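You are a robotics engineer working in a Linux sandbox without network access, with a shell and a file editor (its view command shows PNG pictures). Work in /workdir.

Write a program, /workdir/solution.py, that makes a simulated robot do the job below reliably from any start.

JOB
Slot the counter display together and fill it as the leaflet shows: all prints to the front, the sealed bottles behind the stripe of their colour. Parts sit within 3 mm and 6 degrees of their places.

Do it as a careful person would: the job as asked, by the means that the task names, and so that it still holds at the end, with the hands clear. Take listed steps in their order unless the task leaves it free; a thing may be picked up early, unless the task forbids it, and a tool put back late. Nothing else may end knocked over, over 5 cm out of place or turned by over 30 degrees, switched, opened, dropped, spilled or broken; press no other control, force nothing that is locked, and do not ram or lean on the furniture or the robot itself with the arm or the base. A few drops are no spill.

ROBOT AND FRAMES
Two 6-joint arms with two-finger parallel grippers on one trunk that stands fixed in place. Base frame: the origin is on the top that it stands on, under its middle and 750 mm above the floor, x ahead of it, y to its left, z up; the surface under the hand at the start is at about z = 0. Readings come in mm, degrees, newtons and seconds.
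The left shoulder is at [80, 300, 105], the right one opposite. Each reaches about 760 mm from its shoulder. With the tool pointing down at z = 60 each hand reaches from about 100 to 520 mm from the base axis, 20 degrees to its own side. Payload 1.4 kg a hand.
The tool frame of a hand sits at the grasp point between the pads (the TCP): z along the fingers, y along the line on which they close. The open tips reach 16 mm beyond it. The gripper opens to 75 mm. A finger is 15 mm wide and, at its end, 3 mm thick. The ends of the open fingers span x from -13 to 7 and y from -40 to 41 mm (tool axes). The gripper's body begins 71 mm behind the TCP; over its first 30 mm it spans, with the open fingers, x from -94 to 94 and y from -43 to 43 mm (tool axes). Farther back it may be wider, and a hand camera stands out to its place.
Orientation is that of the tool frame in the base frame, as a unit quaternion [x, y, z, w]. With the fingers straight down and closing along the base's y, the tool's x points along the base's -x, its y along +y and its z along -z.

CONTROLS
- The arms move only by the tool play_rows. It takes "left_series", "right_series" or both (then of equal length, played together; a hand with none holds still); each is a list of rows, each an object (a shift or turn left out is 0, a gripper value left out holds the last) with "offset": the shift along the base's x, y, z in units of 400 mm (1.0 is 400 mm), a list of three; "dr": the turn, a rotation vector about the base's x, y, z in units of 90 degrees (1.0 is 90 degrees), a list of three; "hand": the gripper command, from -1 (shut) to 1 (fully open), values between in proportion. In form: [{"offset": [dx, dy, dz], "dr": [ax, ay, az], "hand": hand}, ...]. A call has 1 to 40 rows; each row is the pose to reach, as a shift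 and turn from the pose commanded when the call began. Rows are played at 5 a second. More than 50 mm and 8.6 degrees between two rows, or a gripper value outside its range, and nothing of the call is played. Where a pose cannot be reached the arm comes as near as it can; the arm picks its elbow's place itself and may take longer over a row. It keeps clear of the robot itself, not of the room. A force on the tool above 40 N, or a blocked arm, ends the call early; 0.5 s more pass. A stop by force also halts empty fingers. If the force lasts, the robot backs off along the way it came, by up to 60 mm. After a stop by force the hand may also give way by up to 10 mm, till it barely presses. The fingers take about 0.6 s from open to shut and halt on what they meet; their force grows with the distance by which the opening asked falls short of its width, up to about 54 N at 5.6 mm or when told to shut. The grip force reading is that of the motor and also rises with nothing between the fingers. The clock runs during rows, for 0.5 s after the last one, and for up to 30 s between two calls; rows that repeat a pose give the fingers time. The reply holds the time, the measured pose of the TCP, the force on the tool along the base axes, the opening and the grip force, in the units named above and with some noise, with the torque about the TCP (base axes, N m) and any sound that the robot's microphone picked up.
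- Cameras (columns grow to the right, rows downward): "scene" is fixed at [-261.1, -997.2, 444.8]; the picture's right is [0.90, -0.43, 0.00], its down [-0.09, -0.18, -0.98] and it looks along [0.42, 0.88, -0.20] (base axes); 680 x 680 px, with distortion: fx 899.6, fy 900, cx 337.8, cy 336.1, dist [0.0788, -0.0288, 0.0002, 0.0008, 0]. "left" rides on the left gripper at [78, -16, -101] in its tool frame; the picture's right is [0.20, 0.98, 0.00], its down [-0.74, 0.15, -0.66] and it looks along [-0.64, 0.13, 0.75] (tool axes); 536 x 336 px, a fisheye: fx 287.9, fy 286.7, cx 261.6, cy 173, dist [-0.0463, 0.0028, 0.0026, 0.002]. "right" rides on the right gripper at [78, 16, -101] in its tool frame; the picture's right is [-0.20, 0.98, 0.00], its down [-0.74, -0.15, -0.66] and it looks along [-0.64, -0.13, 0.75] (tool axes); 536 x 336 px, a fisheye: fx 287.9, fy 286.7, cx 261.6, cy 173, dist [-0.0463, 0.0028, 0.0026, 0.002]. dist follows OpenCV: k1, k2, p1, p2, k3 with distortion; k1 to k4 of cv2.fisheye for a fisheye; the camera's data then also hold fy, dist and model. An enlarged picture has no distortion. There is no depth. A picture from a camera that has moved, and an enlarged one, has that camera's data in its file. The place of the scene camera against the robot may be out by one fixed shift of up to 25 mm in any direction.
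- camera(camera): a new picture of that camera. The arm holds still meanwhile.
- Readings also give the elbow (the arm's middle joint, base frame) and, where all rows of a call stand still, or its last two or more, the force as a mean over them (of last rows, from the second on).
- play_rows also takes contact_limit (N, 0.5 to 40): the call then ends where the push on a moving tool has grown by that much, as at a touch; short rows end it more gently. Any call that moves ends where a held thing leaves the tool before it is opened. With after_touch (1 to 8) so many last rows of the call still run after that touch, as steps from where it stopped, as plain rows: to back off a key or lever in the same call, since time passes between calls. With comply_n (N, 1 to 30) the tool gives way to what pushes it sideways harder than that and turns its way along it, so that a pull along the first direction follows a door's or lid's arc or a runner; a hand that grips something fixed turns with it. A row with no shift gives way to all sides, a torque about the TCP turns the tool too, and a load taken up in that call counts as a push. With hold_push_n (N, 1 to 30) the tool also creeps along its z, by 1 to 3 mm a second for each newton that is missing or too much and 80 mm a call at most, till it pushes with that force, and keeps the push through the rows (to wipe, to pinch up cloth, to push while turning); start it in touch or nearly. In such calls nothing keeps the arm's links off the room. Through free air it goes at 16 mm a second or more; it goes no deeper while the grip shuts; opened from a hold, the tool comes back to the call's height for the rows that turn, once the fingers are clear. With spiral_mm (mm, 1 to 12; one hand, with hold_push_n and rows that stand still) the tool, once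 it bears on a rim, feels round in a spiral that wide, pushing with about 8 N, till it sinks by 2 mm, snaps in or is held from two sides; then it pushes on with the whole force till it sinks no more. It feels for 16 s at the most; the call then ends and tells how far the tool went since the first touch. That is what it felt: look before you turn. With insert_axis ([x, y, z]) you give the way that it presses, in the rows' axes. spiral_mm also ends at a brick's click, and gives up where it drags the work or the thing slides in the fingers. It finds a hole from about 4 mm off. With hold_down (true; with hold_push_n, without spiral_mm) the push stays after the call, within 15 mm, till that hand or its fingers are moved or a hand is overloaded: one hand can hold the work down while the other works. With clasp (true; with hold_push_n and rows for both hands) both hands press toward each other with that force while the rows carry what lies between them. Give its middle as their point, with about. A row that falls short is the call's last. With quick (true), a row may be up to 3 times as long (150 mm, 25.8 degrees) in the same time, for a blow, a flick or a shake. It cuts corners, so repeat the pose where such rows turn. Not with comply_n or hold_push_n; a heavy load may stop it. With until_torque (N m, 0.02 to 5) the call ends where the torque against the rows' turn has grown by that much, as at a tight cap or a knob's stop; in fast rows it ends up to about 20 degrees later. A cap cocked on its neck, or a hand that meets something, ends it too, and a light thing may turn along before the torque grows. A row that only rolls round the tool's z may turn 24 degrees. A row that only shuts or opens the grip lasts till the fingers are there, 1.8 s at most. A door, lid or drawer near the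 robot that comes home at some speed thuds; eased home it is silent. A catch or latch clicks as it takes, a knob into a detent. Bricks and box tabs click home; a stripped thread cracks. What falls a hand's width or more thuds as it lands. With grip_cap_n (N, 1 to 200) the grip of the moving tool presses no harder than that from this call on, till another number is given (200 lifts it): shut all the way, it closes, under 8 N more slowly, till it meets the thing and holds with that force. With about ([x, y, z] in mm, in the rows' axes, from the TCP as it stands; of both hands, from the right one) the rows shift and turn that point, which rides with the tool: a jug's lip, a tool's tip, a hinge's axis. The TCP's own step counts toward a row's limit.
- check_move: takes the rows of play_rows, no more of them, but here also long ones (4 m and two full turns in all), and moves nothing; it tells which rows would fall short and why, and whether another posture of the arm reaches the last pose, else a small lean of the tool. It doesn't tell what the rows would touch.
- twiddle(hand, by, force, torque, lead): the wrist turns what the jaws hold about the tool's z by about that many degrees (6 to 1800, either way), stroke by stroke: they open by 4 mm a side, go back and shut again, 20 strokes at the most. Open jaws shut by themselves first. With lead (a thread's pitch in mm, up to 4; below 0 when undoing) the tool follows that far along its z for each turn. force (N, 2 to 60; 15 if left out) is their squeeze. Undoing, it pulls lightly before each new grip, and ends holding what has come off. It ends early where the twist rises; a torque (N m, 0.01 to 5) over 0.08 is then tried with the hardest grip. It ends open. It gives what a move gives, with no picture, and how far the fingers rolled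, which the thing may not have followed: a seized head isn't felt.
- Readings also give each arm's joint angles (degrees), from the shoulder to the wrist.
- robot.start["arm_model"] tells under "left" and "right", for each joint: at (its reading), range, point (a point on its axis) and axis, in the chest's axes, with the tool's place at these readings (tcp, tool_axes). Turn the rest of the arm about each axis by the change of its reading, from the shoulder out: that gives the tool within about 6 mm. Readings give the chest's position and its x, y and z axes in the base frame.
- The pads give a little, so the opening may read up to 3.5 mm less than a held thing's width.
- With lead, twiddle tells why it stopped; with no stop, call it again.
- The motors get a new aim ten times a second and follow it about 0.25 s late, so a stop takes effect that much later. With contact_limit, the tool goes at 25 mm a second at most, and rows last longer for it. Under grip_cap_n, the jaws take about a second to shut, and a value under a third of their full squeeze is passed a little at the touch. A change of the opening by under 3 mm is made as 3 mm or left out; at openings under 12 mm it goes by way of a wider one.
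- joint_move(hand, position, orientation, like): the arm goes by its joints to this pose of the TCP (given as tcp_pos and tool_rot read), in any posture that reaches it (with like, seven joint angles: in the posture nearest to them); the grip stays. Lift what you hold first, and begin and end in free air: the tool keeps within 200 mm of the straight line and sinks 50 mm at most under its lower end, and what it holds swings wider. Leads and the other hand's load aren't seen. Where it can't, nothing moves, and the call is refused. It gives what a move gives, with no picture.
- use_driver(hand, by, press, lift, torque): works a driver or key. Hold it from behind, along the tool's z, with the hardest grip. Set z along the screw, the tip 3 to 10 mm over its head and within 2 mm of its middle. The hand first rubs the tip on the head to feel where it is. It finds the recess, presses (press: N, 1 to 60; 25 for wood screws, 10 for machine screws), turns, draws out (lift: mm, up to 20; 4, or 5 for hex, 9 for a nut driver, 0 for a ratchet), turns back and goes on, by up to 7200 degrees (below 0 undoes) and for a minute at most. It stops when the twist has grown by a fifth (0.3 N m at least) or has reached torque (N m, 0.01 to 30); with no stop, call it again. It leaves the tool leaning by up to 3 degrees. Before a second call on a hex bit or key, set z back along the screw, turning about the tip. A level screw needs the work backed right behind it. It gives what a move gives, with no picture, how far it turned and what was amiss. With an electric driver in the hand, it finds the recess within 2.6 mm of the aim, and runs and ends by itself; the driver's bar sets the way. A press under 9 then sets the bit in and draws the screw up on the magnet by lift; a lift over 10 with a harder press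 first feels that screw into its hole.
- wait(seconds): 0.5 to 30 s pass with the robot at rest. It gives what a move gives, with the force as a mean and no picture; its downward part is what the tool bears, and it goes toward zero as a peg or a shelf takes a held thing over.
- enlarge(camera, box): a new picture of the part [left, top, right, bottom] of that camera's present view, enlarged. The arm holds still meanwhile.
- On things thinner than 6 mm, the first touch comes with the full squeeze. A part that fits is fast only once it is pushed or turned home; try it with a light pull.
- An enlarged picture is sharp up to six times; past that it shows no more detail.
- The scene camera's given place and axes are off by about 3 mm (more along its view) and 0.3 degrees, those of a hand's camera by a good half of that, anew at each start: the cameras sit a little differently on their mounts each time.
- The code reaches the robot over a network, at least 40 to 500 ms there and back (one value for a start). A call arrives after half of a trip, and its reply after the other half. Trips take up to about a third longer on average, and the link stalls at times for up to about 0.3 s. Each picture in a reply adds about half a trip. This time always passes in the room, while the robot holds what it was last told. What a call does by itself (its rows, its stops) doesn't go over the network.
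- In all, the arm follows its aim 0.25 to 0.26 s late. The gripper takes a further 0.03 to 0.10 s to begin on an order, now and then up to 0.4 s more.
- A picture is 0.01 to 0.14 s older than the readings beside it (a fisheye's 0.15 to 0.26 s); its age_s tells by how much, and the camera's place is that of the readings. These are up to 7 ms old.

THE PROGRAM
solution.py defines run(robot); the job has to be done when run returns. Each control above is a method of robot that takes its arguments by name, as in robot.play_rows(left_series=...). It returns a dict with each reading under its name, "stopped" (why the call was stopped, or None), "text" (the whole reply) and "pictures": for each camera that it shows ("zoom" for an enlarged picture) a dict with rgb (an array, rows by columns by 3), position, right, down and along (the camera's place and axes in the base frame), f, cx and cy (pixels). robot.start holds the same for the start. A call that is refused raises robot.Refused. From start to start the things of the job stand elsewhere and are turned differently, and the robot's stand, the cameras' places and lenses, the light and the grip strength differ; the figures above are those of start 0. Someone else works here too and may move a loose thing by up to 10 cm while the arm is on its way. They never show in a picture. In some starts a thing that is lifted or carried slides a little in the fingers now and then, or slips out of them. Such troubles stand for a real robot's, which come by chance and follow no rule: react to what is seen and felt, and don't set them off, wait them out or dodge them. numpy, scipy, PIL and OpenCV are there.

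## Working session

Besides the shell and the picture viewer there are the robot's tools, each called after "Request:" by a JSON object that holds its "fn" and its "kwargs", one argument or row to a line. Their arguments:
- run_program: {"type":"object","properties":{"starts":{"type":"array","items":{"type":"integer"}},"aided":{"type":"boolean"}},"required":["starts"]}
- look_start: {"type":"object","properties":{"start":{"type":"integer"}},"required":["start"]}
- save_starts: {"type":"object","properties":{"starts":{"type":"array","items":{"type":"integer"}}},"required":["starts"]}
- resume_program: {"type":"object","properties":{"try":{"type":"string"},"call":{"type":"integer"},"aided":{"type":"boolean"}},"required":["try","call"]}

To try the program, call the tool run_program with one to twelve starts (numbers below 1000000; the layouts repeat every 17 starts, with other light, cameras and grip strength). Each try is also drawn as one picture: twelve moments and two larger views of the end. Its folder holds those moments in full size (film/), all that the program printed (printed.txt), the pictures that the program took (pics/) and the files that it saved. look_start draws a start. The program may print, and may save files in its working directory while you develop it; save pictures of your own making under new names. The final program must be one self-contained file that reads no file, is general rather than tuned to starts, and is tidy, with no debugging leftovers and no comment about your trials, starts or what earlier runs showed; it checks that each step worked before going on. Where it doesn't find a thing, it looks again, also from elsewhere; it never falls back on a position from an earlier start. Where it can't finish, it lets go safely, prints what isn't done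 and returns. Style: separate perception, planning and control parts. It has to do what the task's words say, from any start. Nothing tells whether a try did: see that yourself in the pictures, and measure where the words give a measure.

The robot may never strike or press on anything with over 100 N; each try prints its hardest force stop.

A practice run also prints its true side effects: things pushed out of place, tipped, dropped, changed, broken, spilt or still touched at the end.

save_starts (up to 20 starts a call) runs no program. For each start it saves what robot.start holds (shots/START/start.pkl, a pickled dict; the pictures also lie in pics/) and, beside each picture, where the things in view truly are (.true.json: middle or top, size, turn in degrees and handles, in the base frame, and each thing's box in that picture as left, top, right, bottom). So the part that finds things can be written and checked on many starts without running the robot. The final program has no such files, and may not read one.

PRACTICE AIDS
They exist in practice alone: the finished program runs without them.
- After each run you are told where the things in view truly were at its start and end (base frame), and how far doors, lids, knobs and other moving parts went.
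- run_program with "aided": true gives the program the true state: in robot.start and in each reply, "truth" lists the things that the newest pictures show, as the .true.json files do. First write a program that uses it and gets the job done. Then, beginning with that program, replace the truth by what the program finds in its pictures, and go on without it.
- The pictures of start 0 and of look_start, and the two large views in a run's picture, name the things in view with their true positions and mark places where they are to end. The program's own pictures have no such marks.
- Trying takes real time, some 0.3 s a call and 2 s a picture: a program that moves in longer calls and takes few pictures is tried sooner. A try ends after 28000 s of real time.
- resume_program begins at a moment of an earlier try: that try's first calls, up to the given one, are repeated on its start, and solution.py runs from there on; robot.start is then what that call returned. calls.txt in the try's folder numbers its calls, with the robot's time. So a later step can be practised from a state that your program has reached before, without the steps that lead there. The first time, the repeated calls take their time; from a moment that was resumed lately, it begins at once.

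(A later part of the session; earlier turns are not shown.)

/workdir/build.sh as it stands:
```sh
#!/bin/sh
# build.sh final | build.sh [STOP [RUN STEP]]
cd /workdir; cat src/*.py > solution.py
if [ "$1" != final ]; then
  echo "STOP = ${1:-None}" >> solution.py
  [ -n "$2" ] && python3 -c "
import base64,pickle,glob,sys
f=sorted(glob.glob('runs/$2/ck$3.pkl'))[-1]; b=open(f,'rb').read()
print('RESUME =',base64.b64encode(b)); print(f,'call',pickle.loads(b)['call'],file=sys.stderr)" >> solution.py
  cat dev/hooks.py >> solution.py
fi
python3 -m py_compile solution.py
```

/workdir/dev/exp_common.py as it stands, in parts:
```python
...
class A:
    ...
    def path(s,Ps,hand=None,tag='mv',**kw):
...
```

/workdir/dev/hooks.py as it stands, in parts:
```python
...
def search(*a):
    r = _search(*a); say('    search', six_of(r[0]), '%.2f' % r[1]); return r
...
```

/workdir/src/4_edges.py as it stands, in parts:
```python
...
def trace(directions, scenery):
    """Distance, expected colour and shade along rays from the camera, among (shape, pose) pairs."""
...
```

Request:
{"fn": "resume_program", "kwargs": {
  "try": "016_start1",
  "call": 441,
  "aided": true
}}

```text
start 1: the program ran to its end; ended at 892 s after 106 calls; force stops 0; side effects: none; picture: runs/020_start1/film.png
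truly, at the start (base frame, mm): price ticket middle [234.0, 40.0, 24.0], turned -90.0 degrees; short divider middle [266.0, 40.0, 33.0], turned -90.0 degrees; short divider middle [300.0, 40.0, 33.0], turned -90.0 degrees; long divider middle [335.0, 40.0, 33.0], turned -90.0 degrees; striped front board middle [369.0, 40.0, 34.0], turned -90.0 degrees; sloped side board middle [403.0, 40.0, 51.0], turned -90.0 degrees; sloped side board middle [437.0, 40.0, 51.0], turned -90.0 degrees; tall sign board middle [474.0, 40.0, 101.0], turned -90.0 degrees; sealed lemon spray middle [413.0, 478.0, 64.0], turned -5.0 degrees; sealed mint spray middle [282.0, 489.0, 64.0], turned 45.0 degrees; sealed rose spray middle [396.0, 405.0, 64.0], turned 89.0 degrees; sealed lemon spray middle [322.0, 411.0, 64.0], turned -25.0 degrees; sealed mint spray middle [411.0, 326.0, 60.0], turned 114.0 degrees; sealed rose spray middle [348.0, 483.0, 64.0], turned -115.0 degrees; dust cap middle [395.0, -248.0, 112.0], turned 40.0 degrees; black spray button middle [395.0, -248.0, 113.0], slid to -0.0 (shut 0.0, open 6.0)
truly, at the end (base frame, mm): price ticket middle [223.0, 240.0, 28.0], turned -90.0 degrees; short divider middle [293.0, 217.0, 37.0], turned 0.0 degrees; short divider middle [292.0, 263.0, 37.0], turned 0.0 degrees; long divider middle [292.0, 240.0, 37.0], turned -90.0 degrees; striped front board middle [247.0, 240.0, 38.0], turned -90.0 degrees; sloped side board middle [293.0, 308.0, 55.0], turned 0.0 degrees; sloped side board middle [293.0, 172.0, 55.0], turned 0.0 degrees; tall sign board middle [339.0, 240.0, 105.0], turned -90.0 degrees; sealed lemon spray middle [269.0, 285.0, 80.0], turned 0.0 degrees; sealed mint spray middle [314.0, 238.0, 80.0],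 turned 0.0 degrees; sealed rose spray middle [314.0, 195.0, 80.0], turned 0.0 degrees; sealed lemon spray middle [314.0, 284.0, 80.0], turned -2.0 degrees; sealed mint spray middle [270.0, 240.0, 80.0], turned 179.0 degrees; sealed rose spray middle [269.0, 195.0, 80.0], turned -179.0 degrees; dust cap middle [395.0, -248.0, 112.0], turned 40.0 degrees; black spray button middle [395.0, -248.0, 113.0], slid to -0.0 (shut 0.0, open 6.0)
truly, parts that move: black spray button slides from 0 (shut) to 6 (open) mm: -0 at the start, -0 to -0 on the way, -0 at the end
The display is put together and filled.
```

```bash
cd /workdir; grep "at \[\|STEP\|GATE\|NOTE\|STOPP\|best_of\|LEAN\|TROUBLE\|Error" runs/020_start1/trace.txt | cut -c1-150; tail -1 runs/020_start1/truth.txt
```

```text
STEP 14 fit the sign call 441 t 705.4
    at [ 4.8 21.9 57.5  4.8 20.8 59.9] rot [-0.4 -1.1 -0.5] hand [ 40.7   0.7 158.2 102.9   0.9 147. ] F [-0.5 -1.7 -1.1]
    at [ 4.4 11.1 56.7  4.4 11.6 59.1] rot [-0.4 -1.1  0.2] hand [ 40.2   0.8 157.2 103.    0.9 146.6] F [-4.1 -3.  -3.4]
    at [ 2.1 12.  58.8  2.1 12.2 60. ] rot [-0.3 -0.5  0.1] hand [ 39.9   0.9 157.1 102.9   1.  146.4] F [-1.3 -1.7 -3.7]
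    at [ 0.9 12.8 61.4  0.9 12.9 61.4] rot [-0.2 -0.   0. ] hand [ 39.2   1.2 157.7 102.6   1.  146.8] F [ 1.1  1.5 -0.2]
    at [ 2.4  3.  52.3  1.6  3.3 66.5] rot [-0.1 -6.3  0.1] hand [ 39.7  -1.  157.6 103.    1.  146.8] F [-6.1 -8.9 -6. ]
    at [ 0.5  4.8 51.4 -0.2  4.4 64.8] rot [ 0.1 -6.  -0.2] hand [ 40.7  -1.4 157.5 103.3   1.  146.7] F [2.1 2.  1.3]
    at [ 1.4 -1.6 43.3  0.6 -1.4 57. ] rot [-0.1 -6.1  0.1] hand [ 41.4  -0.3 157.5 103.2   1.  146.6] F [5.8 5.6 3. ]
    at [ 1.6 -1.5 41.   0.8 -1.3 54.9] rot [-0.2 -6.2  0.1] hand [ 41.6  -0.2 157.4 103.3   1.  146.5] F [ 0.5  1.3 -1.7]
    at [ 0.7  0.4 44.8  0.   0.5 58. ] rot [ 0.1 -5.8  0. ] hand [ 41.5  -0.2 157.4 103.3   1.1 146.6] F [4.1 5.5 1.5]
    at [ 3.9 -1.8 41.3  3.1 -1.5 55.6] rot [-0.3 -6.4  0.1] hand [ 41.5  -1.1 157.4 103.4   1.1 146.5] F [ 1.6  2.  -0.4]
    at [ 2.8 -1.1 41.5  2.  -1.  55.4] rot [-0.3 -6.2  0. ] hand [ 41.6  -1.1 157.4 103.3   1.  146.5] F [2.  3.5 0.7]
    at [ 2.6 -0.1 32.9  2.  -0.6 45.8] rot [ 0.1 -5.8 -0.2] hand [ 41.7  -0.3 157.1 103.4   0.9 146.7] F [4.8 5.7 1.2]
  GATE sign 47 calls 20
    at [ 0.9  0.7 31.6  0.1  0.8 45.5] rot [-0.1 -6.2  0.1] hand [ 42.2  -0.7 156.6 103.6   0.8 146.5] F [-2.8 -4.6 -2.5]
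    at [ 0.4  0.2 29.  -0.3  0.4 42.9] rot [-0.1 -6.2  0.1] hand [ 42.2  -1.  156.9 103.5   0.7 146.6] F [3.2 3.1 0.2]
    at [-0.9  0.  25.5 -0.9  0.3 24.8] rot [0.3 0.3 0.1] hand [ 41.2  -0.6 156.9 103.2   0.8 146.5] F [3.1 5.3 1.5]
  GATE sign 37 calls 10
    at [-0.7 -0.1  0.2 -0.7 -0.  -0.3] rot [-0.3  0.2  0. ] hand [ 40.1  -3.  157.  103.3   0.8 146.6] F [ 0.8 -0.6  2.9]
  best_of 498 sign 2 0.79 [-0.3 -0.1 -0.1  0.2  0.2 -0.2]
STEP 15 fit the price ticket call 500 t 811.3
    at [-5.2 -6.5 26.5 -5.2 -7.1 27.3] rot [ 5.5 -0.9 -0.5] hand [ 0.7  1.3 37.3  0.   0.1 -0. ] F [-1.7 -0.1  1.4]
    at [ 0.4 -6.1 20.4  0.4 -6.1 20.3] rot [4.  0.1 0.1] hand [ 0.7  1.1 37.   0.2  0.2  0. ] F [-1.1  3.8 -0.4]
    at [ 1.1 -4.7 19.6  1.1 -4.6 20. ] rot [ 4.5 -0.5  0.1] hand [ 1.2  1.  37.1  0.2  0.3  0. ] F [ 1.2 -2.1  1.1]
  best_of 520 pt 1 0.46 [ 1.1 -0.6 -0.6 -0.1 -0.   0.3]
    at [ 1.1 -0.4 11.3  1.1 -0.7 11.3] rot [ 4.5  0.  -0.4] hand [ 1.5  1.1 37.3  0.2  0.4 -0. ] F [-1.5  0.4 -2.1]
    at [-0.1  0.1 11.6 -0.1  0.2 11.6] rot [4.4 0.  0.1] hand [ 1.5  0.9 37.1  0.4  0.3 -0. ] F [-3.2  0.  -1. ]
  best_of 524 pt 1 0.37 [-0.1  0.   0.3  0.  -0.1  0.2]
    at [ 0.5  0.5 -0.8  0.5  0.6 -0.9] rot [4.6 0.  0.1] hand [ 1.6  0.9 37.1  0.4  0.4 -0. ] F [0.1 1.6 2.6]
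  GATE pt 8 calls 8
  best_of 526 pt 1 0.32 [-0.   0.   0.3 -0.  -0.2  0.2]
    at [ 0.3  0.5 -0.9  0.3  0.6 -0.9] rot [4.8 0.  0.1] hand [ 1.6  0.9 37.1  0.5  0.4 -0. ] F [ 1.4 -0.7  6.5]
  best_of 530 pt 2 0.65 [-0.1 -0.  -0.   4.5 -0.1  0. ]
  LEAN 6.5
  LEAN -7.5
  LEAN 9.0
  LEAN -4.5
547 pt 223,240,28 y-90.0 t2; sd 293,217,37 y0.0 t0; sd 292,263,37 y0.0 t0; ld 292,240,37 y-90.0 t0; sfb 247,240,38 y-90.0 t0; ssb 293,308,55 y0.0 t0; ssb 293,172,55 y0.0 t0; tsb 339,240,105 y-90.0 t0; sls 269,285,80 y0.0 t0; sms 314,238,80 y0.0 t0; srs 314,195,80 y0.0 t0; sls 314,284,80 y-2.0 t0; sms 270,240,80 y179.0 t0; srs 269,195,80 y-179.0 t0; dc 395,-248,112 y40.0 t0; bsb 395,-248,113 yNone tNone
```

```bash
cd /workdir && awk '$1>=528' runs/020_start1/truth.txt | grep -o "^[0-9]* \|pt [^;]*" | tr '\n' ' '; cat > dev/rep.py <<'E'
import sys,glob,re,os,json
# one short report per try
for d in sorted(glob.glob('/workdir/runs/%s_start*'%sys.argv[1]),key=lambda d:int(d.split('start')[-1])):
    if not os.path.exists(d+'/trace.txt'): print(d,'no trace'); continue
    T=open(d+'/trace.txt').read().split('\n')
    g=[l.split()[1:] for l in T if l.startswith('  GATE')]
    ev=[l.strip()[:150] for l in T if re.search('TROUBLE|STOPPED|NOTE|Error|FIND .* False|stripes False',l)]
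    print(os.path.basename(d),[l for l in T if l.startswith('END')],'| long gates',' '.join('%s%s:%s'%(a[0],a[1],a[3]) for a in g if int(a[3])>22),'| lean',[l.split()[1] for l in T if 'LEAN' in l],'| finds',sum(l.startswith('  bottles') for l in T))
    for e in ev[:8]: print('    ',e)
E
cp -r src bak/src_020; ./build.sh
```

```text
528  pt 220,240,28 y-90.0 t8 529  pt 220,240,28 y-90.0 t8 530  pt 220,240,28 y-90.0 t8 531  pt 220,240,28 y-90.0 t8 532  pt 220,240,28 y-90.0 t8 533  pt 222,240,28 y-90.0 t0 534  pt 223,240,28 y-90.0 t6 535  pt 223,240,28 y-90.0 t6 536  pt 223,240,28 y-90.0 t6 537  pt 223,240,28 y-90.0 t6 538  pt 221,240,28 y-90.0 t4 539  pt 220,240,28 y-90.0 t9 540  pt 220,240,28 y-90.0 t10 541  pt 220,240,28 y-90.0 t10 542  pt 220,240,28 y-90.0 t10 543  pt 222,240,28 y-90.0 t3 544  pt 223,240,28 y-90.0 t1 545  pt 223,240,28 y-90.0 t2 546  pt 223,240,28 y-90.0 t2 547  pt 223,240,28 y-90.0 t2 
```

Request:
{"fn": "run_program", "kwargs": {
  "starts": [0,2,3,4,5,6,7,8,9,10,11,12],
  "aided": true
}}

```text
start 0: the program ran to its end; ended at 826 s after 555 calls; force stops 0; side effects: none; picture: runs/021_start0/film.png
truly, at the start (base frame, mm): short divider middle [266.0, 40.0, 33.0], turned -90.0 degrees; short divider middle [300.0, 40.0, 33.0], turned -90.0 degrees; long divider middle [335.0, 40.0, 33.0], turned -90.0 degrees; striped front board middle [369.0, 40.0, 34.0], turned -90.0 degrees; sloped side board middle [403.0, 40.0, 51.0], turned -90.0 degrees; sloped side board middle [437.0, 40.0, 51.0], turned -90.0 degrees; tall sign board middle [474.0, 40.0, 101.0], turned -90.0 degrees; sealed lemon spray middle [402.0, 499.0, 64.0], turned 8.0 degrees; sealed mint spray middle [271.0, 480.0, 64.0], turned 58.0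 degrees; sealed rose spray middle [346.0, 425.0, 64.0], turned 108.0 degrees; sealed lemon spray middle [281.0, 415.0, 64.0], turned 158.0 degrees; sealed mint spray middle [411.0, 434.0, 64.0], turned -152.0 degrees; sealed rose spray middle [337.0, 490.0, 64.0], turned -102.0 degrees; dust cap middle [395.0, -248.0, 112.0], turned 40.0 degrees; black spray button middle [395.0, -248.0, 113.0], slid to -0.0 (shut 0.0, open 6.0); sprayer middle [395.0, -248.0, 56.0], turned 40.0 degrees
truly, at the end (base frame, mm): price ticket middle [223.0, 240.0, 28.0], turned -90.0 degrees; short divider middle [293.0, 218.0, 37.0], turned 0.0 degrees; short divider middle [293.0, 263.0, 37.0], turned 0.0 degrees; long divider middle [293.0, 241.0, 37.0], turned -90.0 degrees; striped front board middle [248.0, 240.0, 38.0], turned -90.0 degrees; sloped side board middle [293.0, 308.0, 55.0], turned 0.0 degrees; sloped side board middle [293.0, 172.0, 55.0], turned 0.0 degrees; tall sign board middle [338.0, 240.0, 105.0], turned -90.0 degrees; sealed lemon spray middle [271.0, 284.0, 80.0], turned -1.0 degrees; sealed mint spray middle [270.0, 242.0, 80.0], turned -14.0 degrees; sealed rose spray middle [317.0, 194.0, 80.0], turned 1.0 degrees; sealed lemon spray middle [317.0, 285.0, 80.0], turned 179.0 degrees; sealed mint spray middle [317.0, 239.0, 80.0], turned 180.0 degrees; sealed rose spray middle [270.0, 195.0, 80.0], turned 175.0 degrees; dust cap middle [395.0, -248.0, 112.0], turned 40.0 degrees; black spray button middle [395.0, -248.0, 113.0], slid to -0.0 (shut 0.0, open 6.0)
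truly, parts that move: black spray button slides from 0 (shut) to 6 (open) mm: -0 at the start, -0 to -0 on the way, -0 at the end; pink spray button slides from 0 (shut) to 6 (open) mm: -0 at the start, -0 to -0 on the way, -0 at the end; white spray button slides from 0 (shut) to 6 (open) mm: -0 at the start, -0 to -0 on the way, -0 at the end
The display is put together and filled.

start 2: the program ran to its end; ended at 2159 s after 1330 calls; force stops 0; side effects: none; picture: runs/021_start2/film.png
truly, at the start (base frame, mm): price ticket middle [234.0, 90.0, 24.0], turned -90.0 degrees; short divider middle [266.0, 90.0, 33.0], turned -90.0 degrees; short divider middle [300.0, 90.0, 33.0], turned -90.0 degrees; long divider middle [335.0, 90.0, 33.0], turned -90.0 degrees; striped front board middle [369.0, 90.0, 34.0], turned -90.0 degrees; sloped side board middle [403.0, 90.0, 51.0], turned -90.0 degrees; sloped side board middle [437.0, 90.0, 51.0], turned -90.0 degrees; tall sign board middle [474.0, 90.0, 101.0], turned -90.0 degrees; sealed lemon spray middle [355.0, 531.0, 64.0], turned 8.0 degrees; sealed mint spray middle [225.0, 512.0, 64.0], turned 58.0 degrees; sealed rose spray middle [300.0, 457.0, 64.0], turned 108.0 degrees; sealed lemon spray middle [234.0, 447.0, 64.0], turned 158.0 degrees; sealed mint spray middle [459.0, 425.0, 60.0], turned 144.0 degrees; sealed rose spray middle [290.0, 522.0, 64.0], turned -102.0 degrees; dust cap middle [395.0, -198.0, 112.0], turned 40.0 degrees; black spray button middle [395.0, -198.0, 113.0], slid to -0.0 (shut 0.0, open 6.0)
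truly, at the end (base frame, mm): price ticket middle [235.0, 90.0, 24.0], turned -90.0 degrees; short divider middle [294.0, 272.0, 37.0], turned 2.0 degrees; short divider middle [293.0, 317.0, 37.0], turned 2.0 degrees; long divider middle [293.0, 294.0, 37.0], turned -88.0 degrees; striped front board middle [249.0, 292.0, 38.0], turned -88.0 degrees; sloped side board middle [292.0, 363.0, 55.0], turned 2.0 degrees; sloped side board middle [296.0, 227.0, 55.0], turned 2.0 degrees; tall sign board middle [556.0, 17.0, 2.0], turned 1.0 degrees; sealed lemon spray middle [313.0, 342.0, 80.0], turned 1.0 degrees; sealed mint spray middle [445.0, 400.0, 20.0], turned 70.0 degrees; sealed rose spray middle [272.0, 251.0, 80.0], turned 17.0 degrees; sealed lemon spray middle [269.0, 340.0, 80.0], turned -176.0 degrees; sealed mint spray middle [270.0, 295.0, 80.0], turned -170.0 degrees; sealed rose spray middle [479.0, 222.0, 20.0], turned -1.0 degrees; display leaflet middle [604.0, 325.0, 133.0], turned -91.0 degrees; drip tray middle [475.0, -210.0, 9.0], turned 0.0 degrees
truly, parts that move: black spray button slides from 0 (shut) to 6 (open) mm: -0 at the start, -0 to -0 on the way, -0 at the end; white spray button slides from 0 (shut) to 6 (open) mm: -0 at the start, -0 to -0 on the way, -0 at the end
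Could not fit the sign: it does not enter its slot.
Not done: fit the sign; fit the price ticket

start 3: the program ran to its end; ended at 721 s after 541 calls; force stops 0; side effects: none; picture: runs/021_start3/film.png
truly, at the start (base frame, mm): price ticket middle [234.0, 40.0, 24.0], turned -90.0 degrees; short divider middle [266.0, 40.0, 33.0], turned -90.0 degrees; short divider middle [300.0, 40.0, 33.0], turned -90.0 degrees; long divider middle [335.0, 40.0, 33.0], turned -90.0 degrees; striped front board middle [369.0, 40.0, 34.0], turned -90.0 degrees; sloped side board middle [403.0, 40.0, 51.0], turned -90.0 degrees; sloped side board middle [437.0, 40.0, 51.0], turned -90.0 degrees; tall sign board middle [474.0, 40.0, 101.0], turned -90.0 degrees; sealed lemon spray middle [367.0, 481.0, 64.0], turned -2.0 degrees; sealed mint spray middle [235.0, 486.0, 64.0], turned 48.0 degrees; sealed rose spray middle [299.0, 418.0, 64.0], turned 98.0 degrees; sealed lemon spray middle [422.0, 325.0, 60.0], turned 22.0 degrees; sealed mint spray middle [365.0, 415.0, 64.0], turned -162.0 degrees; sealed rose spray middle [301.0, 484.0, 64.0], turned -112.0 degrees; dust cap middle [395.0, -248.0, 112.0], turned 40.0 degrees; black spray button middle [395.0, -248.0, 113.0], slid to -0.0 (shut 0.0, open 6.0)
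truly, at the end (base frame, mm): price ticket middle [223.0, 240.0, 28.0], turned -90.0 degrees; short divider middle [292.0, 218.0, 37.0], turned -1.0 degrees; short divider middle [292.0, 263.0, 37.0], turned 0.0 degrees; long divider middle [292.0, 240.0, 37.0], turned -90.0 degrees; striped front board middle [247.0, 240.0, 38.0], turned -90.0 degrees; sloped side board middle [293.0, 308.0, 55.0], turned 0.0 degrees; sloped side board middle [294.0, 172.0, 55.0], turned 0.0 degrees; tall sign board middle [337.0, 240.0, 105.0], turned -90.0 degrees; sealed lemon spray middle [269.0, 285.0, 80.0], turned -1.0 degrees; sealed mint spray middle [269.0, 240.0, 80.0], turned 0.0 degrees; sealed rose spray middle [271.0, 195.0, 80.0], turned 0.0 degrees; sealed lemon spray middle [313.0, 284.0, 80.0], turned -2.0 degrees; sealed mint spray middle [314.0, 240.0, 80.0], turned 180.0 degrees; sealed rose spray middle [314.0, 196.0, 80.0], turned -179.0 degrees; dust cap middle [395.0, -248.0, 112.0], turned 40.0 degrees; black spray button middle [395.0, -248.0, 113.0], slid to -0.0 (shut 0.0, open 6.0)
truly, parts that move: black spray button slides from 0 (shut) to 6 (open) mm: -0 at the start, -0 to -0 on the way, -0 at the end
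The display is put together and filled.

start 4: the program ran to its end; ended at 601 s after 458 calls; force stops 0; side effects: none; picture: runs/021_start4/film.png
truly, at the start (base frame, mm): price ticket middle [234.0, 90.0, 24.0], turned -90.0 degrees; short divider middle [266.0, 90.0, 33.0], turned -90.0 degrees; short divider middle [300.0, 90.0, 33.0], turned -90.0 degrees; long divider middle [335.0, 90.0, 33.0], turned -90.0 degrees; striped front board middle [369.0, 90.0, 34.0], turned -90.0 degrees; sloped side board middle [403.0, 90.0, 51.0], turned -90.0 degrees; sloped side board middle [437.0, 90.0, 51.0], turned -90.0 degrees; tall sign board middle [474.0, 90.0, 101.0], turned -90.0 degrees; sealed lemon spray middle [398.0, 518.0, 64.0], turned 0.0 degrees; sealed mint spray middle [266.0, 518.0, 64.0], turned 50.0 degrees; sealed rose spray middle [382.0, 439.0, 64.0], turned 167.0 degrees; sealed lemon spray middle [266.0, 452.0, 64.0], turned 150.0 degrees; sealed mint spray middle [457.0, 459.0, 60.0], turned 95.0 degrees; sealed rose spray middle [332.0, 518.0, 64.0], turned -110.0 degrees; dust cap middle [395.0, -198.0, 112.0], turned 40.0 degrees; black spray button middle [395.0, -198.0, 113.0], slid to -0.0 (shut 0.0, open 6.0)
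truly, at the end (base frame, mm): price ticket middle [233.0, 90.0, 24.0], turned -90.0 degrees; short divider middle [293.0, 268.0, 37.0], turned -1.0 degrees; short divider middle [293.0, 313.0, 37.0], turned 0.0 degrees; long divider middle [294.0, 291.0, 37.0], turned -90.0 degrees; striped front board middle [247.0, 290.0, 38.0], turned -90.0 degrees; sloped side board middle [293.0, 358.0, 55.0], turned 0.0 degrees; sloped side board middle [294.0, 223.0, 55.0], turned 0.0 degrees; tall sign board middle [470.0, 88.0, 101.0], turned -90.0 degrees; sealed lemon spray middle [398.0, 518.0, 64.0], turned 0.0 degrees; sealed mint spray middle [316.0, 290.0, 80.0], turned 0.0 degrees; sealed rose spray middle [271.0, 247.0, 80.0], turned -172.0 degrees; sealed lemon spray middle [315.0, 334.0, 80.0], turned 179.0 degrees; sealed mint spray middle [456.0, 453.0, 60.0], turned 96.0 degrees; sealed rose spray middle [316.0, 244.0, 80.0], turned -179.0 degrees; dust cap middle [395.0, -198.0, 112.0], turned 40.0 degrees; dust cap middle [472.0, -227.0, 112.0], turned -70.0 degrees
truly, parts that move: black spray button slides from 0 (shut) to 6 (open) mm: -0 at the start, -0 to -0 on the way, -0 at the end; white spray button slides from 0 (shut) to 6 (open) mm: -0 at the start, -0 to -0 on the way, -0 at the end
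Could not fill the front middle cell: the base is not where it was.
Not done: fill the front middle cell; fill the front left cell; fit the sign; fit the price ticket

start 5: the program ran to its end; ended at 818 s after 510 calls; force stops 0; side effects: none; picture: runs/021_start5/film.png
truly, at the start (base frame, mm): price ticket middle [234.0, 40.0, 24.0], turned -90.0 degrees; short divider middle [266.0, 40.0, 33.0], turned -90.0 degrees; short divider middle [300.0, 40.0, 33.0], turned -90.0 degrees; long divider middle [335.0, 40.0, 33.0], turned -90.0 degrees; striped front board middle [369.0, 40.0, 34.0], turned -90.0 degrees; sloped side board middle [403.0, 40.0, 51.0], turned -90.0 degrees; sloped side board middle [437.0, 40.0, 51.0], turned -90.0 degrees; tall sign board middle [474.0, 40.0, 101.0], turned -90.0 degrees; sealed lemon spray middle [409.0, 480.0, 64.0], turned 3.0 degrees; sealed mint spray middle [277.0, 473.0, 64.0], turned 53.0 degrees; sealed rose spray middle [448.0, 326.0, 60.0], turned -154.0 degrees; sealed lemon spray middle [281.0, 407.0, 64.0], turned 153.0 degrees; sealed mint spray middle [413.0, 414.0, 64.0], turned -157.0 degrees; sealed rose spray middle [343.0, 477.0, 64.0], turned -107.0 degrees; dust cap middle [395.0, -248.0, 112.0], turned 40.0 degrees; black spray button middle [395.0, -248.0, 113.0], slid to -0.0 (shut 0.0, open 6.0)
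truly, at the end (base frame, mm): price ticket middle [220.0, 240.0, 28.0], turned -90.0 degrees; short divider middle [294.0, 217.0, 37.0], turned 0.0 degrees; short divider middle [294.0, 263.0, 37.0], turned -1.0 degrees; long divider middle [294.0, 241.0, 37.0], turned -90.0 degrees; striped front board middle [247.0, 241.0, 38.0], turned -90.0 degrees; sloped side board middle [293.0, 309.0, 55.0], turned 0.0 degrees; sloped side board middle [293.0, 172.0, 55.0], turned 0.0 degrees; tall sign board middle [339.0, 241.0, 105.0], turned -90.0 degrees; sealed lemon spray middle [270.0, 285.0, 80.0], turned -1.0 degrees; sealed mint spray middle [273.0, 242.0, 80.0], turned -1.0 degrees; sealed rose spray middle [317.0, 195.0, 80.0], turned -179.0 degrees; sealed lemon spray middle [317.0, 284.0, 80.0], turned 179.0 degrees; sealed mint spray middle [317.0, 240.0, 80.0], turned -179.0 degrees; sealed rose spray middle [270.0, 194.0, 80.0], turned -174.0 degrees; dust cap middle [395.0, -248.0, 112.0], turned 40.0 degrees; display base middle [283.0, 240.0, 26.0], turned -90.0 degrees
truly, parts that move: black spray button slides from 0 (shut) to 6 (open) mm: -0 at the start, -0 to -0 on the way, -0 at the end; white spray button slides from 0 (shut) to 6 (open) mm: -0 at the start, -0 to -0 on the way, -0 at the end; pink spray button slides from 0 (shut) to 6 (open) mm: -0 at the start, -0 to -0 on the way, -0 at the end
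Could not fit the price ticket: the fingers missed it.
Not done: fit the price ticket

start 6: the program ran to its end; ended at 867 s after 545 calls; force stops 0; side effects: none; picture: runs/021_start6/film.png
truly, at the start (base frame, mm): price ticket middle [234.0, 40.0, 24.0], turned -90.0 degrees; short divider middle [266.0, 40.0, 33.0], turned -90.0 degrees; short divider middle [300.0, 40.0, 33.0], turned -90.0 degrees; long divider middle [335.0, 40.0, 33.0], turned -90.0 degrees; striped front board middle [369.0, 40.0, 34.0], turned -90.0 degrees; sloped side board middle [403.0, 40.0, 51.0], turned -90.0 degrees; sloped side board middle [437.0, 40.0, 51.0], turned -90.0 degrees; tall sign board middle [474.0, 40.0, 101.0], turned -90.0 degrees; sealed lemon spray middle [406.0, 504.0, 64.0], turned 18.0 degrees; sealed mint spray middle [280.0, 464.0, 64.0], turned 68.0 degrees; sealed rose spray middle [363.0, 421.0, 64.0], turned 118.0 degrees; sealed lemon spray middle [300.0, 401.0, 64.0], turned 168.0 degrees; sealed mint spray middle [426.0, 441.0, 64.0], turned -142.0 degrees; sealed rose spray middle [343.0, 484.0, 64.0], turned -92.0 degrees; dust cap middle [395.0, -248.0, 112.0], turned 40.0 degrees; black spray button middle [395.0, -248.0, 113.0], slid to -0.0 (shut 0.0, open 6.0)
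truly, at the end (base frame, mm): price ticket middle [220.0, 240.0, 28.0], turned -90.0 degrees; short divider middle [294.0, 218.0, 37.0], turned 0.0 degrees; short divider middle [294.0, 263.0, 37.0], turned 0.0 degrees; long divider middle [294.0, 241.0, 37.0], turned -90.0 degrees; striped front board middle [247.0, 241.0, 38.0], turned -90.0 degrees; sloped side board middle [293.0, 308.0, 55.0], turned 0.0 degrees; sloped side board middle [293.0, 172.0, 55.0], turned 0.0 degrees; tall sign board middle [339.0, 240.0, 105.0], turned -90.0 degrees; sealed lemon spray middle [271.0, 285.0, 80.0], turned -1.0 degrees; sealed mint spray middle [273.0, 242.0, 80.0], turned -1.0 degrees; sealed rose spray middle [270.0, 194.0, 80.0], turned -1.0 degrees; sealed lemon spray middle [317.0, 285.0, 80.0], turned 179.0 degrees; sealed mint spray middle [317.0, 239.0, 80.0], turned -180.0 degrees; sealed rose spray middle [317.0, 194.0, 80.0], turned -179.0 degrees; dust cap middle [395.0, -248.0, 112.0], turned 40.0 degrees; black spray button middle [395.0, -248.0, 113.0], slid to -0.0 (shut 0.0, open 6.0)
truly, parts that move: black spray button slides from 0 (shut) to 6 (open) mm: -0 at the start, -0 to -0 on the way, -0 at the end; white spray button slides from 0 (shut) to 6 (open) mm: -0 at the start, -0 to -0 on the way, -0 at the end
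Could not fit the price ticket: the fingers missed it.
Not done: fit the price ticket

start 7: the program ran to its end; ended at 1170 s after 830 calls; force stops 0; side effects: none; picture: runs/021_start7/film.png
truly, at the start (base frame, mm): price ticket middle [234.0, 40.0, 24.0], turned -90.0 degrees; short divider middle [266.0, 40.0, 33.0], turned -90.0 degrees; short divider middle [300.0, 40.0, 33.0], turned -90.0 degrees; long divider middle [335.0, 40.0, 33.0], turned -90.0 degrees; striped front board middle [369.0, 40.0, 34.0], turned -90.0 degrees; sloped side board middle [403.0, 40.0, 51.0], turned -90.0 degrees; sloped side board middle [437.0, 40.0, 51.0], turned -90.0 degrees; tall sign board middle [474.0, 40.0, 101.0], turned -90.0 degrees; sealed lemon spray middle [369.0, 497.0, 64.0], turned 6.0 degrees; sealed mint spray middle [238.0, 484.0, 64.0], turned 56.0 degrees; sealed rose spray middle [441.0, 331.0, 60.0], turned 147.0 degrees; sealed lemon spray middle [276.0, 409.0, 64.0], turned 37.0 degrees; sealed mint spray middle [376.0, 432.0, 64.0], turned -154.0 degrees; sealed rose spray middle [303.0, 490.0, 64.0], turned -104.0 degrees; dust cap middle [395.0, -248.0, 112.0], turned 40.0 degrees; black spray button middle [395.0, -248.0, 113.0], slid to -0.0 (shut 0.0, open 6.0)
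truly, at the end (base frame, mm): price ticket middle [220.0, 241.0, 28.0], turned -90.0 degrees; short divider middle [294.0, 218.0, 37.0], turned 0.0 degrees; short divider middle [294.0, 263.0, 37.0], turned 0.0 degrees; long divider middle [294.0, 240.0, 37.0], turned -90.0 degrees; striped front board middle [247.0, 240.0, 38.0], turned -90.0 degrees; sloped side board middle [294.0, 308.0, 55.0], turned 0.0 degrees; sloped side board middle [293.0, 172.0, 55.0], turned 0.0 degrees; tall sign board middle [339.0, 240.0, 105.0], turned -90.0 degrees; sealed lemon spray middle [318.0, 285.0, 80.0], turned -1.0 degrees; sealed mint spray middle [273.0, 240.0, 80.0], turned 0.0 degrees; sealed rose spray middle [270.0, 193.0, 80.0], turned -172.0 degrees; sealed lemon spray middle [270.0, 285.0, 80.0], turned -1.0 degrees; sealed mint spray middle [318.0, 239.0, 80.0], turned -179.0 degrees; sealed rose spray middle [318.0, 194.0, 80.0], turned -179.0 degrees; dust cap middle [395.0, -248.0, 112.0], turned 40.0 degrees; black spray button middle [395.0, -248.0, 113.0], slid to -0.0 (shut 0.0, open 6.0)
truly, parts that move: black spray button slides from 0 (shut) to 6 (open) mm: -0 at the start, -0 to -0 on the way, -0 at the end; pink spray button slides from 0 (shut) to 6 (open) mm: -0 at the start, -0 to -0 on the way, -0 at the end; white spray button slides from 0 (shut) to 6 (open) mm: -0 at the start, -0 to -0 on the way, -0 at the end
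Could not fit the price ticket: the fingers missed it.
Not done: fit the price ticket

start 8: the program ran to its end; ended at 919 s after 620 calls; force stops 0; side effects: none; picture: runs/021_start8/film.png
truly, at the start (base frame, mm): price ticket middle [234.0, 40.0, 24.0], turned -90.0 degrees; short divider middle [266.0, 40.0, 33.0], turned -90.0 degrees; short divider middle [300.0, 40.0, 33.0], turned -90.0 degrees; long divider middle [335.0, 40.0, 33.0], turned -90.0 degrees; striped front board middle [369.0, 40.0, 34.0], turned -90.0 degrees; sloped side board middle [403.0, 40.0, 51.0], turned -90.0 degrees; sloped side board middle [437.0, 40.0, 51.0], turned -90.0 degrees; tall sign board middle [474.0, 40.0, 101.0], turned -90.0 degrees; sealed lemon spray middle [372.0, 463.0, 64.0], turned 0.0 degrees; sealed mint spray middle [240.0, 462.0, 64.0], turned 50.0 degrees; sealed rose spray middle [306.0, 397.0, 64.0], turned 100.0 degrees; sealed lemon spray middle [240.0, 396.0, 64.0], turned 150.0 degrees; sealed mint spray middle [461.0, 337.0, 60.0], turned 129.0 degrees; sealed rose spray middle [306.0, 463.0, 64.0], turned -110.0 degrees; dust cap middle [395.0, -248.0, 112.0], turned 40.0 degrees; black spray button middle [395.0, -248.0, 113.0], slid to -0.0 (shut 0.0, open 6.0)
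truly, at the end (base frame, mm): price ticket middle [224.0, 239.0, 28.0], turned -90.0 degrees; short divider middle [294.0, 217.0, 37.0], turned 0.0 degrees; short divider middle [294.0, 263.0, 37.0], turned 0.0 degrees; long divider middle [294.0, 240.0, 37.0], turned -90.0 degrees; striped front board middle [247.0, 240.0, 38.0], turned -90.0 degrees; sloped side board middle [293.0, 308.0, 55.0], turned 0.0 degrees; sloped side board middle [293.0, 172.0, 55.0], turned 0.0 degrees; tall sign board middle [339.0, 240.0, 105.0], turned -90.0 degrees; sealed lemon spray middle [272.0, 286.0, 80.0], turned -1.0 degrees; sealed mint spray middle [273.0, 241.0, 80.0], turned -1.0 degrees; sealed rose spray middle [270.0, 194.0, 80.0], turned -176.0 degrees; sealed lemon spray middle [317.0, 286.0, 80.0], turned -180.0 degrees; sealed mint spray middle [317.0, 239.0, 80.0], turned 179.0 degrees; sealed rose spray middle [317.0, 194.0, 80.0], turned -179.0 degrees; dust cap middle [395.0, -248.0, 112.0], turned 40.0 degrees; black spray button middle [395.0, -248.0, 113.0], slid to -0.0 (shut 0.0, open 6.0)
truly, parts that move: black spray button slides from 0 (shut) to 6 (open) mm: -0 at the start, -0 to -0 on the way, -0 at the end; white spray button slides from 0 (shut) to 6 (open) mm: -0 at the start, -0 to -0 on the way, -0 at the end
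Could not fit the price ticket: the fingers missed it.
Not done: fit the price ticket

start 9: the program ran to its end; ended at 697 s after 549 calls; force stops 0; side effects: none; picture: runs/021_start9/film.png
truly, at the start (base frame, mm): price ticket middle [231.0, 38.0, 24.0], turned -90.0 degrees; short divider middle [263.0, 38.0, 33.0], turned -90.0 degrees; short divider middle [297.0, 38.0, 33.0], turned -90.0 degrees; long divider middle [332.0, 38.0, 33.0], turned -90.0 degrees; striped front board middle [366.0, 39.0, 34.0], turned -90.0 degrees; sloped side board middle [400.0, 39.0, 51.0], turned -90.0 degrees; sloped side board middle [434.0, 39.0, 51.0], turned -90.0 degrees; tall sign board middle [471.0, 39.0, 101.0], turned -90.0 degrees; sealed lemon spray middle [398.0, 468.0, 64.0], turned 0.0 degrees; sealed mint spray middle [266.0, 468.0, 64.0], turned 50.0 degrees; sealed rose spray middle [332.0, 402.0, 64.0], turned 100.0 degrees; sealed lemon spray middle [266.0, 402.0, 64.0], turned 150.0 degrees; sealed mint spray middle [457.0, 447.0, 60.0], turned 84.0 degrees; sealed rose spray middle [332.0, 468.0, 64.0], turned -110.0 degrees; dust cap middle [395.0, -248.0, 112.0], turned 40.0 degrees; black spray button middle [395.0, -248.0, 113.0], slid to -0.0 (shut 0.0, open 6.0)
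truly, at the end (base frame, mm): price ticket middle [223.0, 241.0, 28.0], turned -90.0 degrees; short divider middle [292.0, 218.0, 37.0], turned 0.0 degrees; short divider middle [292.0, 263.0, 37.0], turned 0.0 degrees; long divider middle [292.0, 240.0, 37.0], turned -90.0 degrees; striped front board middle [247.0, 240.0, 38.0], turned -90.0 degrees; sloped side board middle [294.0, 308.0, 55.0], turned 0.0 degrees; sloped side board middle [293.0, 172.0, 55.0], turned 0.0 degrees; tall sign board middle [337.0, 240.0, 105.0], turned -90.0 degrees; sealed lemon spray middle [269.0, 284.0, 80.0], turned -1.0 degrees; sealed mint spray middle [313.0, 240.0, 80.0], turned -1.0 degrees; sealed rose spray middle [313.0, 195.0, 80.0], turned -180.0 degrees; sealed lemon spray middle [313.0, 283.0, 80.0], turned 179.0 degrees; sealed mint spray middle [270.0, 241.0, 80.0], turned -1.0 degrees; sealed rose spray middle [269.0, 194.0, 80.0], turned -180.0 degrees; dust cap middle [395.0, -248.0, 112.0], turned 40.0 degrees; black spray button middle [395.0, -248.0, 113.0], slid to -0.0 (shut 0.0, open 6.0)
truly, parts that move: black spray button slides from 0 (shut) to 6 (open) mm: -0 at the start, -0 to -0 on the way, -0 at the end
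The display is put together and filled.

start 10: the program ran to its end; ended at 810 s after 582 calls; force stops 0; side effects: none; picture: runs/021_start10/film.png
truly, at the start (base frame, mm): price ticket middle [234.0, 40.0, 24.0], turned -90.0 degrees; short divider middle [266.0, 40.0, 33.0], turned -90.0 degrees; short divider middle [300.0, 40.0, 33.0], turned -90.0 degrees; long divider middle [335.0, 40.0, 33.0], turned -90.0 degrees; striped front board middle [369.0, 40.0, 34.0], turned -90.0 degrees; sloped side board middle [403.0, 40.0, 51.0], turned -90.0 degrees; sloped side board middle [437.0, 40.0, 51.0], turned -90.0 degrees; tall sign board middle [474.0, 40.0, 101.0], turned -90.0 degrees; sealed lemon spray middle [379.0, 480.0, 64.0], turned -6.0 degrees; sealed mint spray middle [247.0, 493.0, 64.0], turned 44.0 degrees; sealed rose spray middle [378.0, 406.0, 64.0], turned 156.0 degrees; sealed lemon spray middle [255.0, 421.0, 64.0], turned -140.0 degrees; sealed mint spray middle [461.0, 327.0, 60.0], turned -147.0 degrees; sealed rose spray middle [313.0, 487.0, 64.0], turned -116.0 degrees; dust cap middle [395.0, -248.0, 112.0], turned 40.0 degrees; black spray button middle [395.0, -248.0, 113.0], slid to -0.0 (shut 0.0, open 6.0)
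truly, at the end (base frame, mm): price ticket middle [223.0, 240.0, 28.0], turned -90.0 degrees; short divider middle [294.0, 217.0, 37.0], turned 0.0 degrees; short divider middle [294.0, 262.0, 37.0], turned 0.0 degrees; long divider middle [294.0, 239.0, 37.0], turned -90.0 degrees; striped front board middle [247.0, 241.0, 38.0], turned -90.0 degrees; sloped side board middle [293.0, 308.0, 55.0], turned 0.0 degrees; sloped side board middle [293.0, 172.0, 55.0], turned 0.0 degrees; tall sign board middle [339.0, 240.0, 105.0], turned -90.0 degrees; sealed lemon spray middle [270.0, 285.0, 80.0], turned 0.0 degrees; sealed mint spray middle [271.0, 240.0, 80.0], turned -1.0 degrees; sealed rose spray middle [316.0, 194.0, 80.0], turned -179.0 degrees; sealed lemon spray middle [317.0, 284.0, 80.0], turned 179.0 degrees; sealed mint spray middle [316.0, 238.0, 80.0], turned 180.0 degrees; sealed rose spray middle [270.0, 194.0, 80.0], turned -173.0 degrees; dust cap middle [395.0, -248.0, 112.0], turned 40.0 degrees; black spray button middle [395.0, -248.0, 113.0], slid to -0.0 (shut 0.0, open 6.0)
truly, parts that move: black spray button slides from 0 (shut) to 6 (open) mm: -0 at the start, -0 to -0 on the way, -0 at the end; pink spray button slides from 0 (shut) to 6 (open) mm: -0 at the start, -0 to -0 on the way, -0 at the end
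The display is put together and filled.

start 11: the program ran to its end; ended at 865 s after 614 calls; force stops 0; side effects: none; picture: runs/021_start11/film.png
truly, at the start (base frame, mm): price ticket middle [234.0, 40.0, 24.0], turned -90.0 degrees; short divider middle [266.0, 40.0, 33.0], turned -90.0 degrees; short divider middle [300.0, 40.0, 33.0], turned -90.0 degrees; long divider middle [335.0, 40.0, 33.0], turned -90.0 degrees; striped front board middle [369.0, 40.0, 34.0], turned -90.0 degrees; sloped side board middle [403.0, 40.0, 51.0], turned -90.0 degrees; sloped side board middle [437.0, 40.0, 51.0], turned -90.0 degrees; tall sign board middle [474.0, 40.0, 101.0], turned -90.0 degrees; sealed lemon spray middle [416.0, 473.0, 64.0], turned -4.0 degrees; sealed mint spray middle [284.0, 481.0, 64.0], turned 46.0 degrees; sealed rose spray middle [345.0, 411.0, 64.0], turned 96.0 degrees; sealed lemon spray middle [280.0, 416.0, 64.0], turned 146.0 degrees; sealed mint spray middle [411.0, 407.0, 64.0], turned -164.0 degrees; sealed rose spray middle [350.0, 477.0, 64.0], turned -114.0 degrees; dust cap middle [395.0, -248.0, 112.0], turned 40.0 degrees; black spray button middle [395.0, -248.0, 113.0], slid to -0.0 (shut 0.0, open 6.0)
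truly, at the end (base frame, mm): price ticket middle [221.0, 241.0, 28.0], turned -90.0 degrees; short divider middle [294.0, 218.0, 37.0], turned 0.0 degrees; short divider middle [294.0, 262.0, 37.0], turned 0.0 degrees; long divider middle [294.0, 240.0, 37.0], turned -90.0 degrees; striped front board middle [247.0, 240.0, 38.0], turned -90.0 degrees; sloped side board middle [293.0, 308.0, 55.0], turned 0.0 degrees; sloped side board middle [293.0, 172.0, 55.0], turned 0.0 degrees; tall sign board middle [339.0, 241.0, 105.0], turned -90.0 degrees; sealed lemon spray middle [270.0, 285.0, 80.0], turned -1.0 degrees; sealed mint spray middle [273.0, 241.0, 80.0], turned -1.0 degrees; sealed rose spray middle [271.0, 195.0, 80.0], turned -1.0 degrees; sealed lemon spray middle [317.0, 283.0, 80.0], turned 178.0 degrees; sealed mint spray middle [317.0, 240.0, 80.0], turned -180.0 degrees; sealed rose spray middle [317.0, 196.0, 80.0], turned -179.0 degrees; dust cap middle [395.0, -248.0, 112.0], turned 40.0 degrees; black spray button middle [395.0, -248.0, 113.0], slid to -0.0 (shut 0.0, open 6.0)
truly, parts that move: black spray button slides from 0 (shut) to 6 (open) mm: -0 at the start, -0 to -0 on the way, -0 at the end
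Could not fit the price ticket: the fingers missed it.
Not done: fit the price ticket

start 12: the program ran to its end; ended at 113 s after 63 calls; force stops 0; side effects: none; picture: runs/021_start12/film.png
truly, at the start (base frame, mm): price ticket middle [234.0, 40.0, 24.0], turned -90.0 degrees; short divider middle [266.0, 40.0, 33.0], turned -90.0 degrees; short divider middle [300.0, 40.0, 33.0], turned -90.0 degrees; long divider middle [335.0, 40.0, 33.0], turned -90.0 degrees; striped front board middle [369.0, 40.0, 34.0], turned -90.0 degrees; sloped side board middle [403.0, 40.0, 51.0], turned -90.0 degrees; sloped side board middle [437.0, 40.0, 51.0], turned -90.0 degrees; tall sign board middle [474.0, 40.0, 101.0], turned -90.0 degrees; sealed lemon spray middle [415.0, 487.0, 64.0], turned 6.0 degrees; sealed mint spray middle [284.0, 474.0, 64.0], turned 56.0 degrees; sealed rose spray middle [356.0, 415.0, 64.0], turned 106.0 degrees; sealed lemon spray middle [290.0, 408.0, 64.0], turned 156.0 degrees; sealed mint spray middle [422.0, 421.0, 64.0], turned -154.0 degrees; sealed rose spray middle [349.0, 481.0, 64.0], turned -104.0 degrees; dust cap middle [395.0, -248.0, 112.0], turned 40.0 degrees; black spray button middle [395.0, -248.0, 113.0], slid to -0.0 (shut 0.0, open 6.0)
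truly, at the end (base frame, mm): price ticket middle [234.0, 40.0, 24.0], turned -90.0 degrees; short divider middle [266.0, 40.0, 33.0], turned -90.0 degrees; short divider middle [300.0, 40.0, 33.0], turned -90.0 degrees; long divider middle [335.0, 40.0, 33.0], turned -90.0 degrees; striped front board middle [369.0, 40.0, 34.0], turned -90.0 degrees; sloped side board middle [403.0, 40.0, 51.0], turned -90.0 degrees; sloped side board middle [437.0, 40.0, 51.0], turned -90.0 degrees; tall sign board middle [475.0, 71.0, 100.0], turned -90.0 degrees; sealed lemon spray middle [415.0, 487.0, 64.0], turned 6.0 degrees; sealed mint spray middle [284.0, 474.0, 64.0], turned 56.0 degrees; sealed rose spray middle [356.0, 415.0, 64.0], turned 106.0 degrees; sealed lemon spray middle [290.0, 408.0, 64.0], turned 156.0 degrees; sealed mint spray middle [422.0, 421.0, 64.0], turned -154.0 degrees; sealed rose spray middle [349.0, 481.0, 64.0], turned -104.0 degrees; display base middle [283.0, 240.0, 26.0], turned -90.0 degrees; dust cap middle [395.0, -248.0, 112.0], turned 40.0 degrees
truly, parts that move: black spray button slides from 0 (shut) to 6 (open) mm: -0 at the start, -0 to -0 on the way, -0 at the end
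Could not take up the sign: the rack is not where it was.
Not done: take up the sign; fit the left side board; fit the right side board; fit the long divider; fit the left short divider; fit the right short divider; fit the front board; fill the back right cell; fill the back middle cell; fill the back left cell; fill the front right cell; fill the front middle cell; fill the front left cell; fit the sign; fit the price ticket
```

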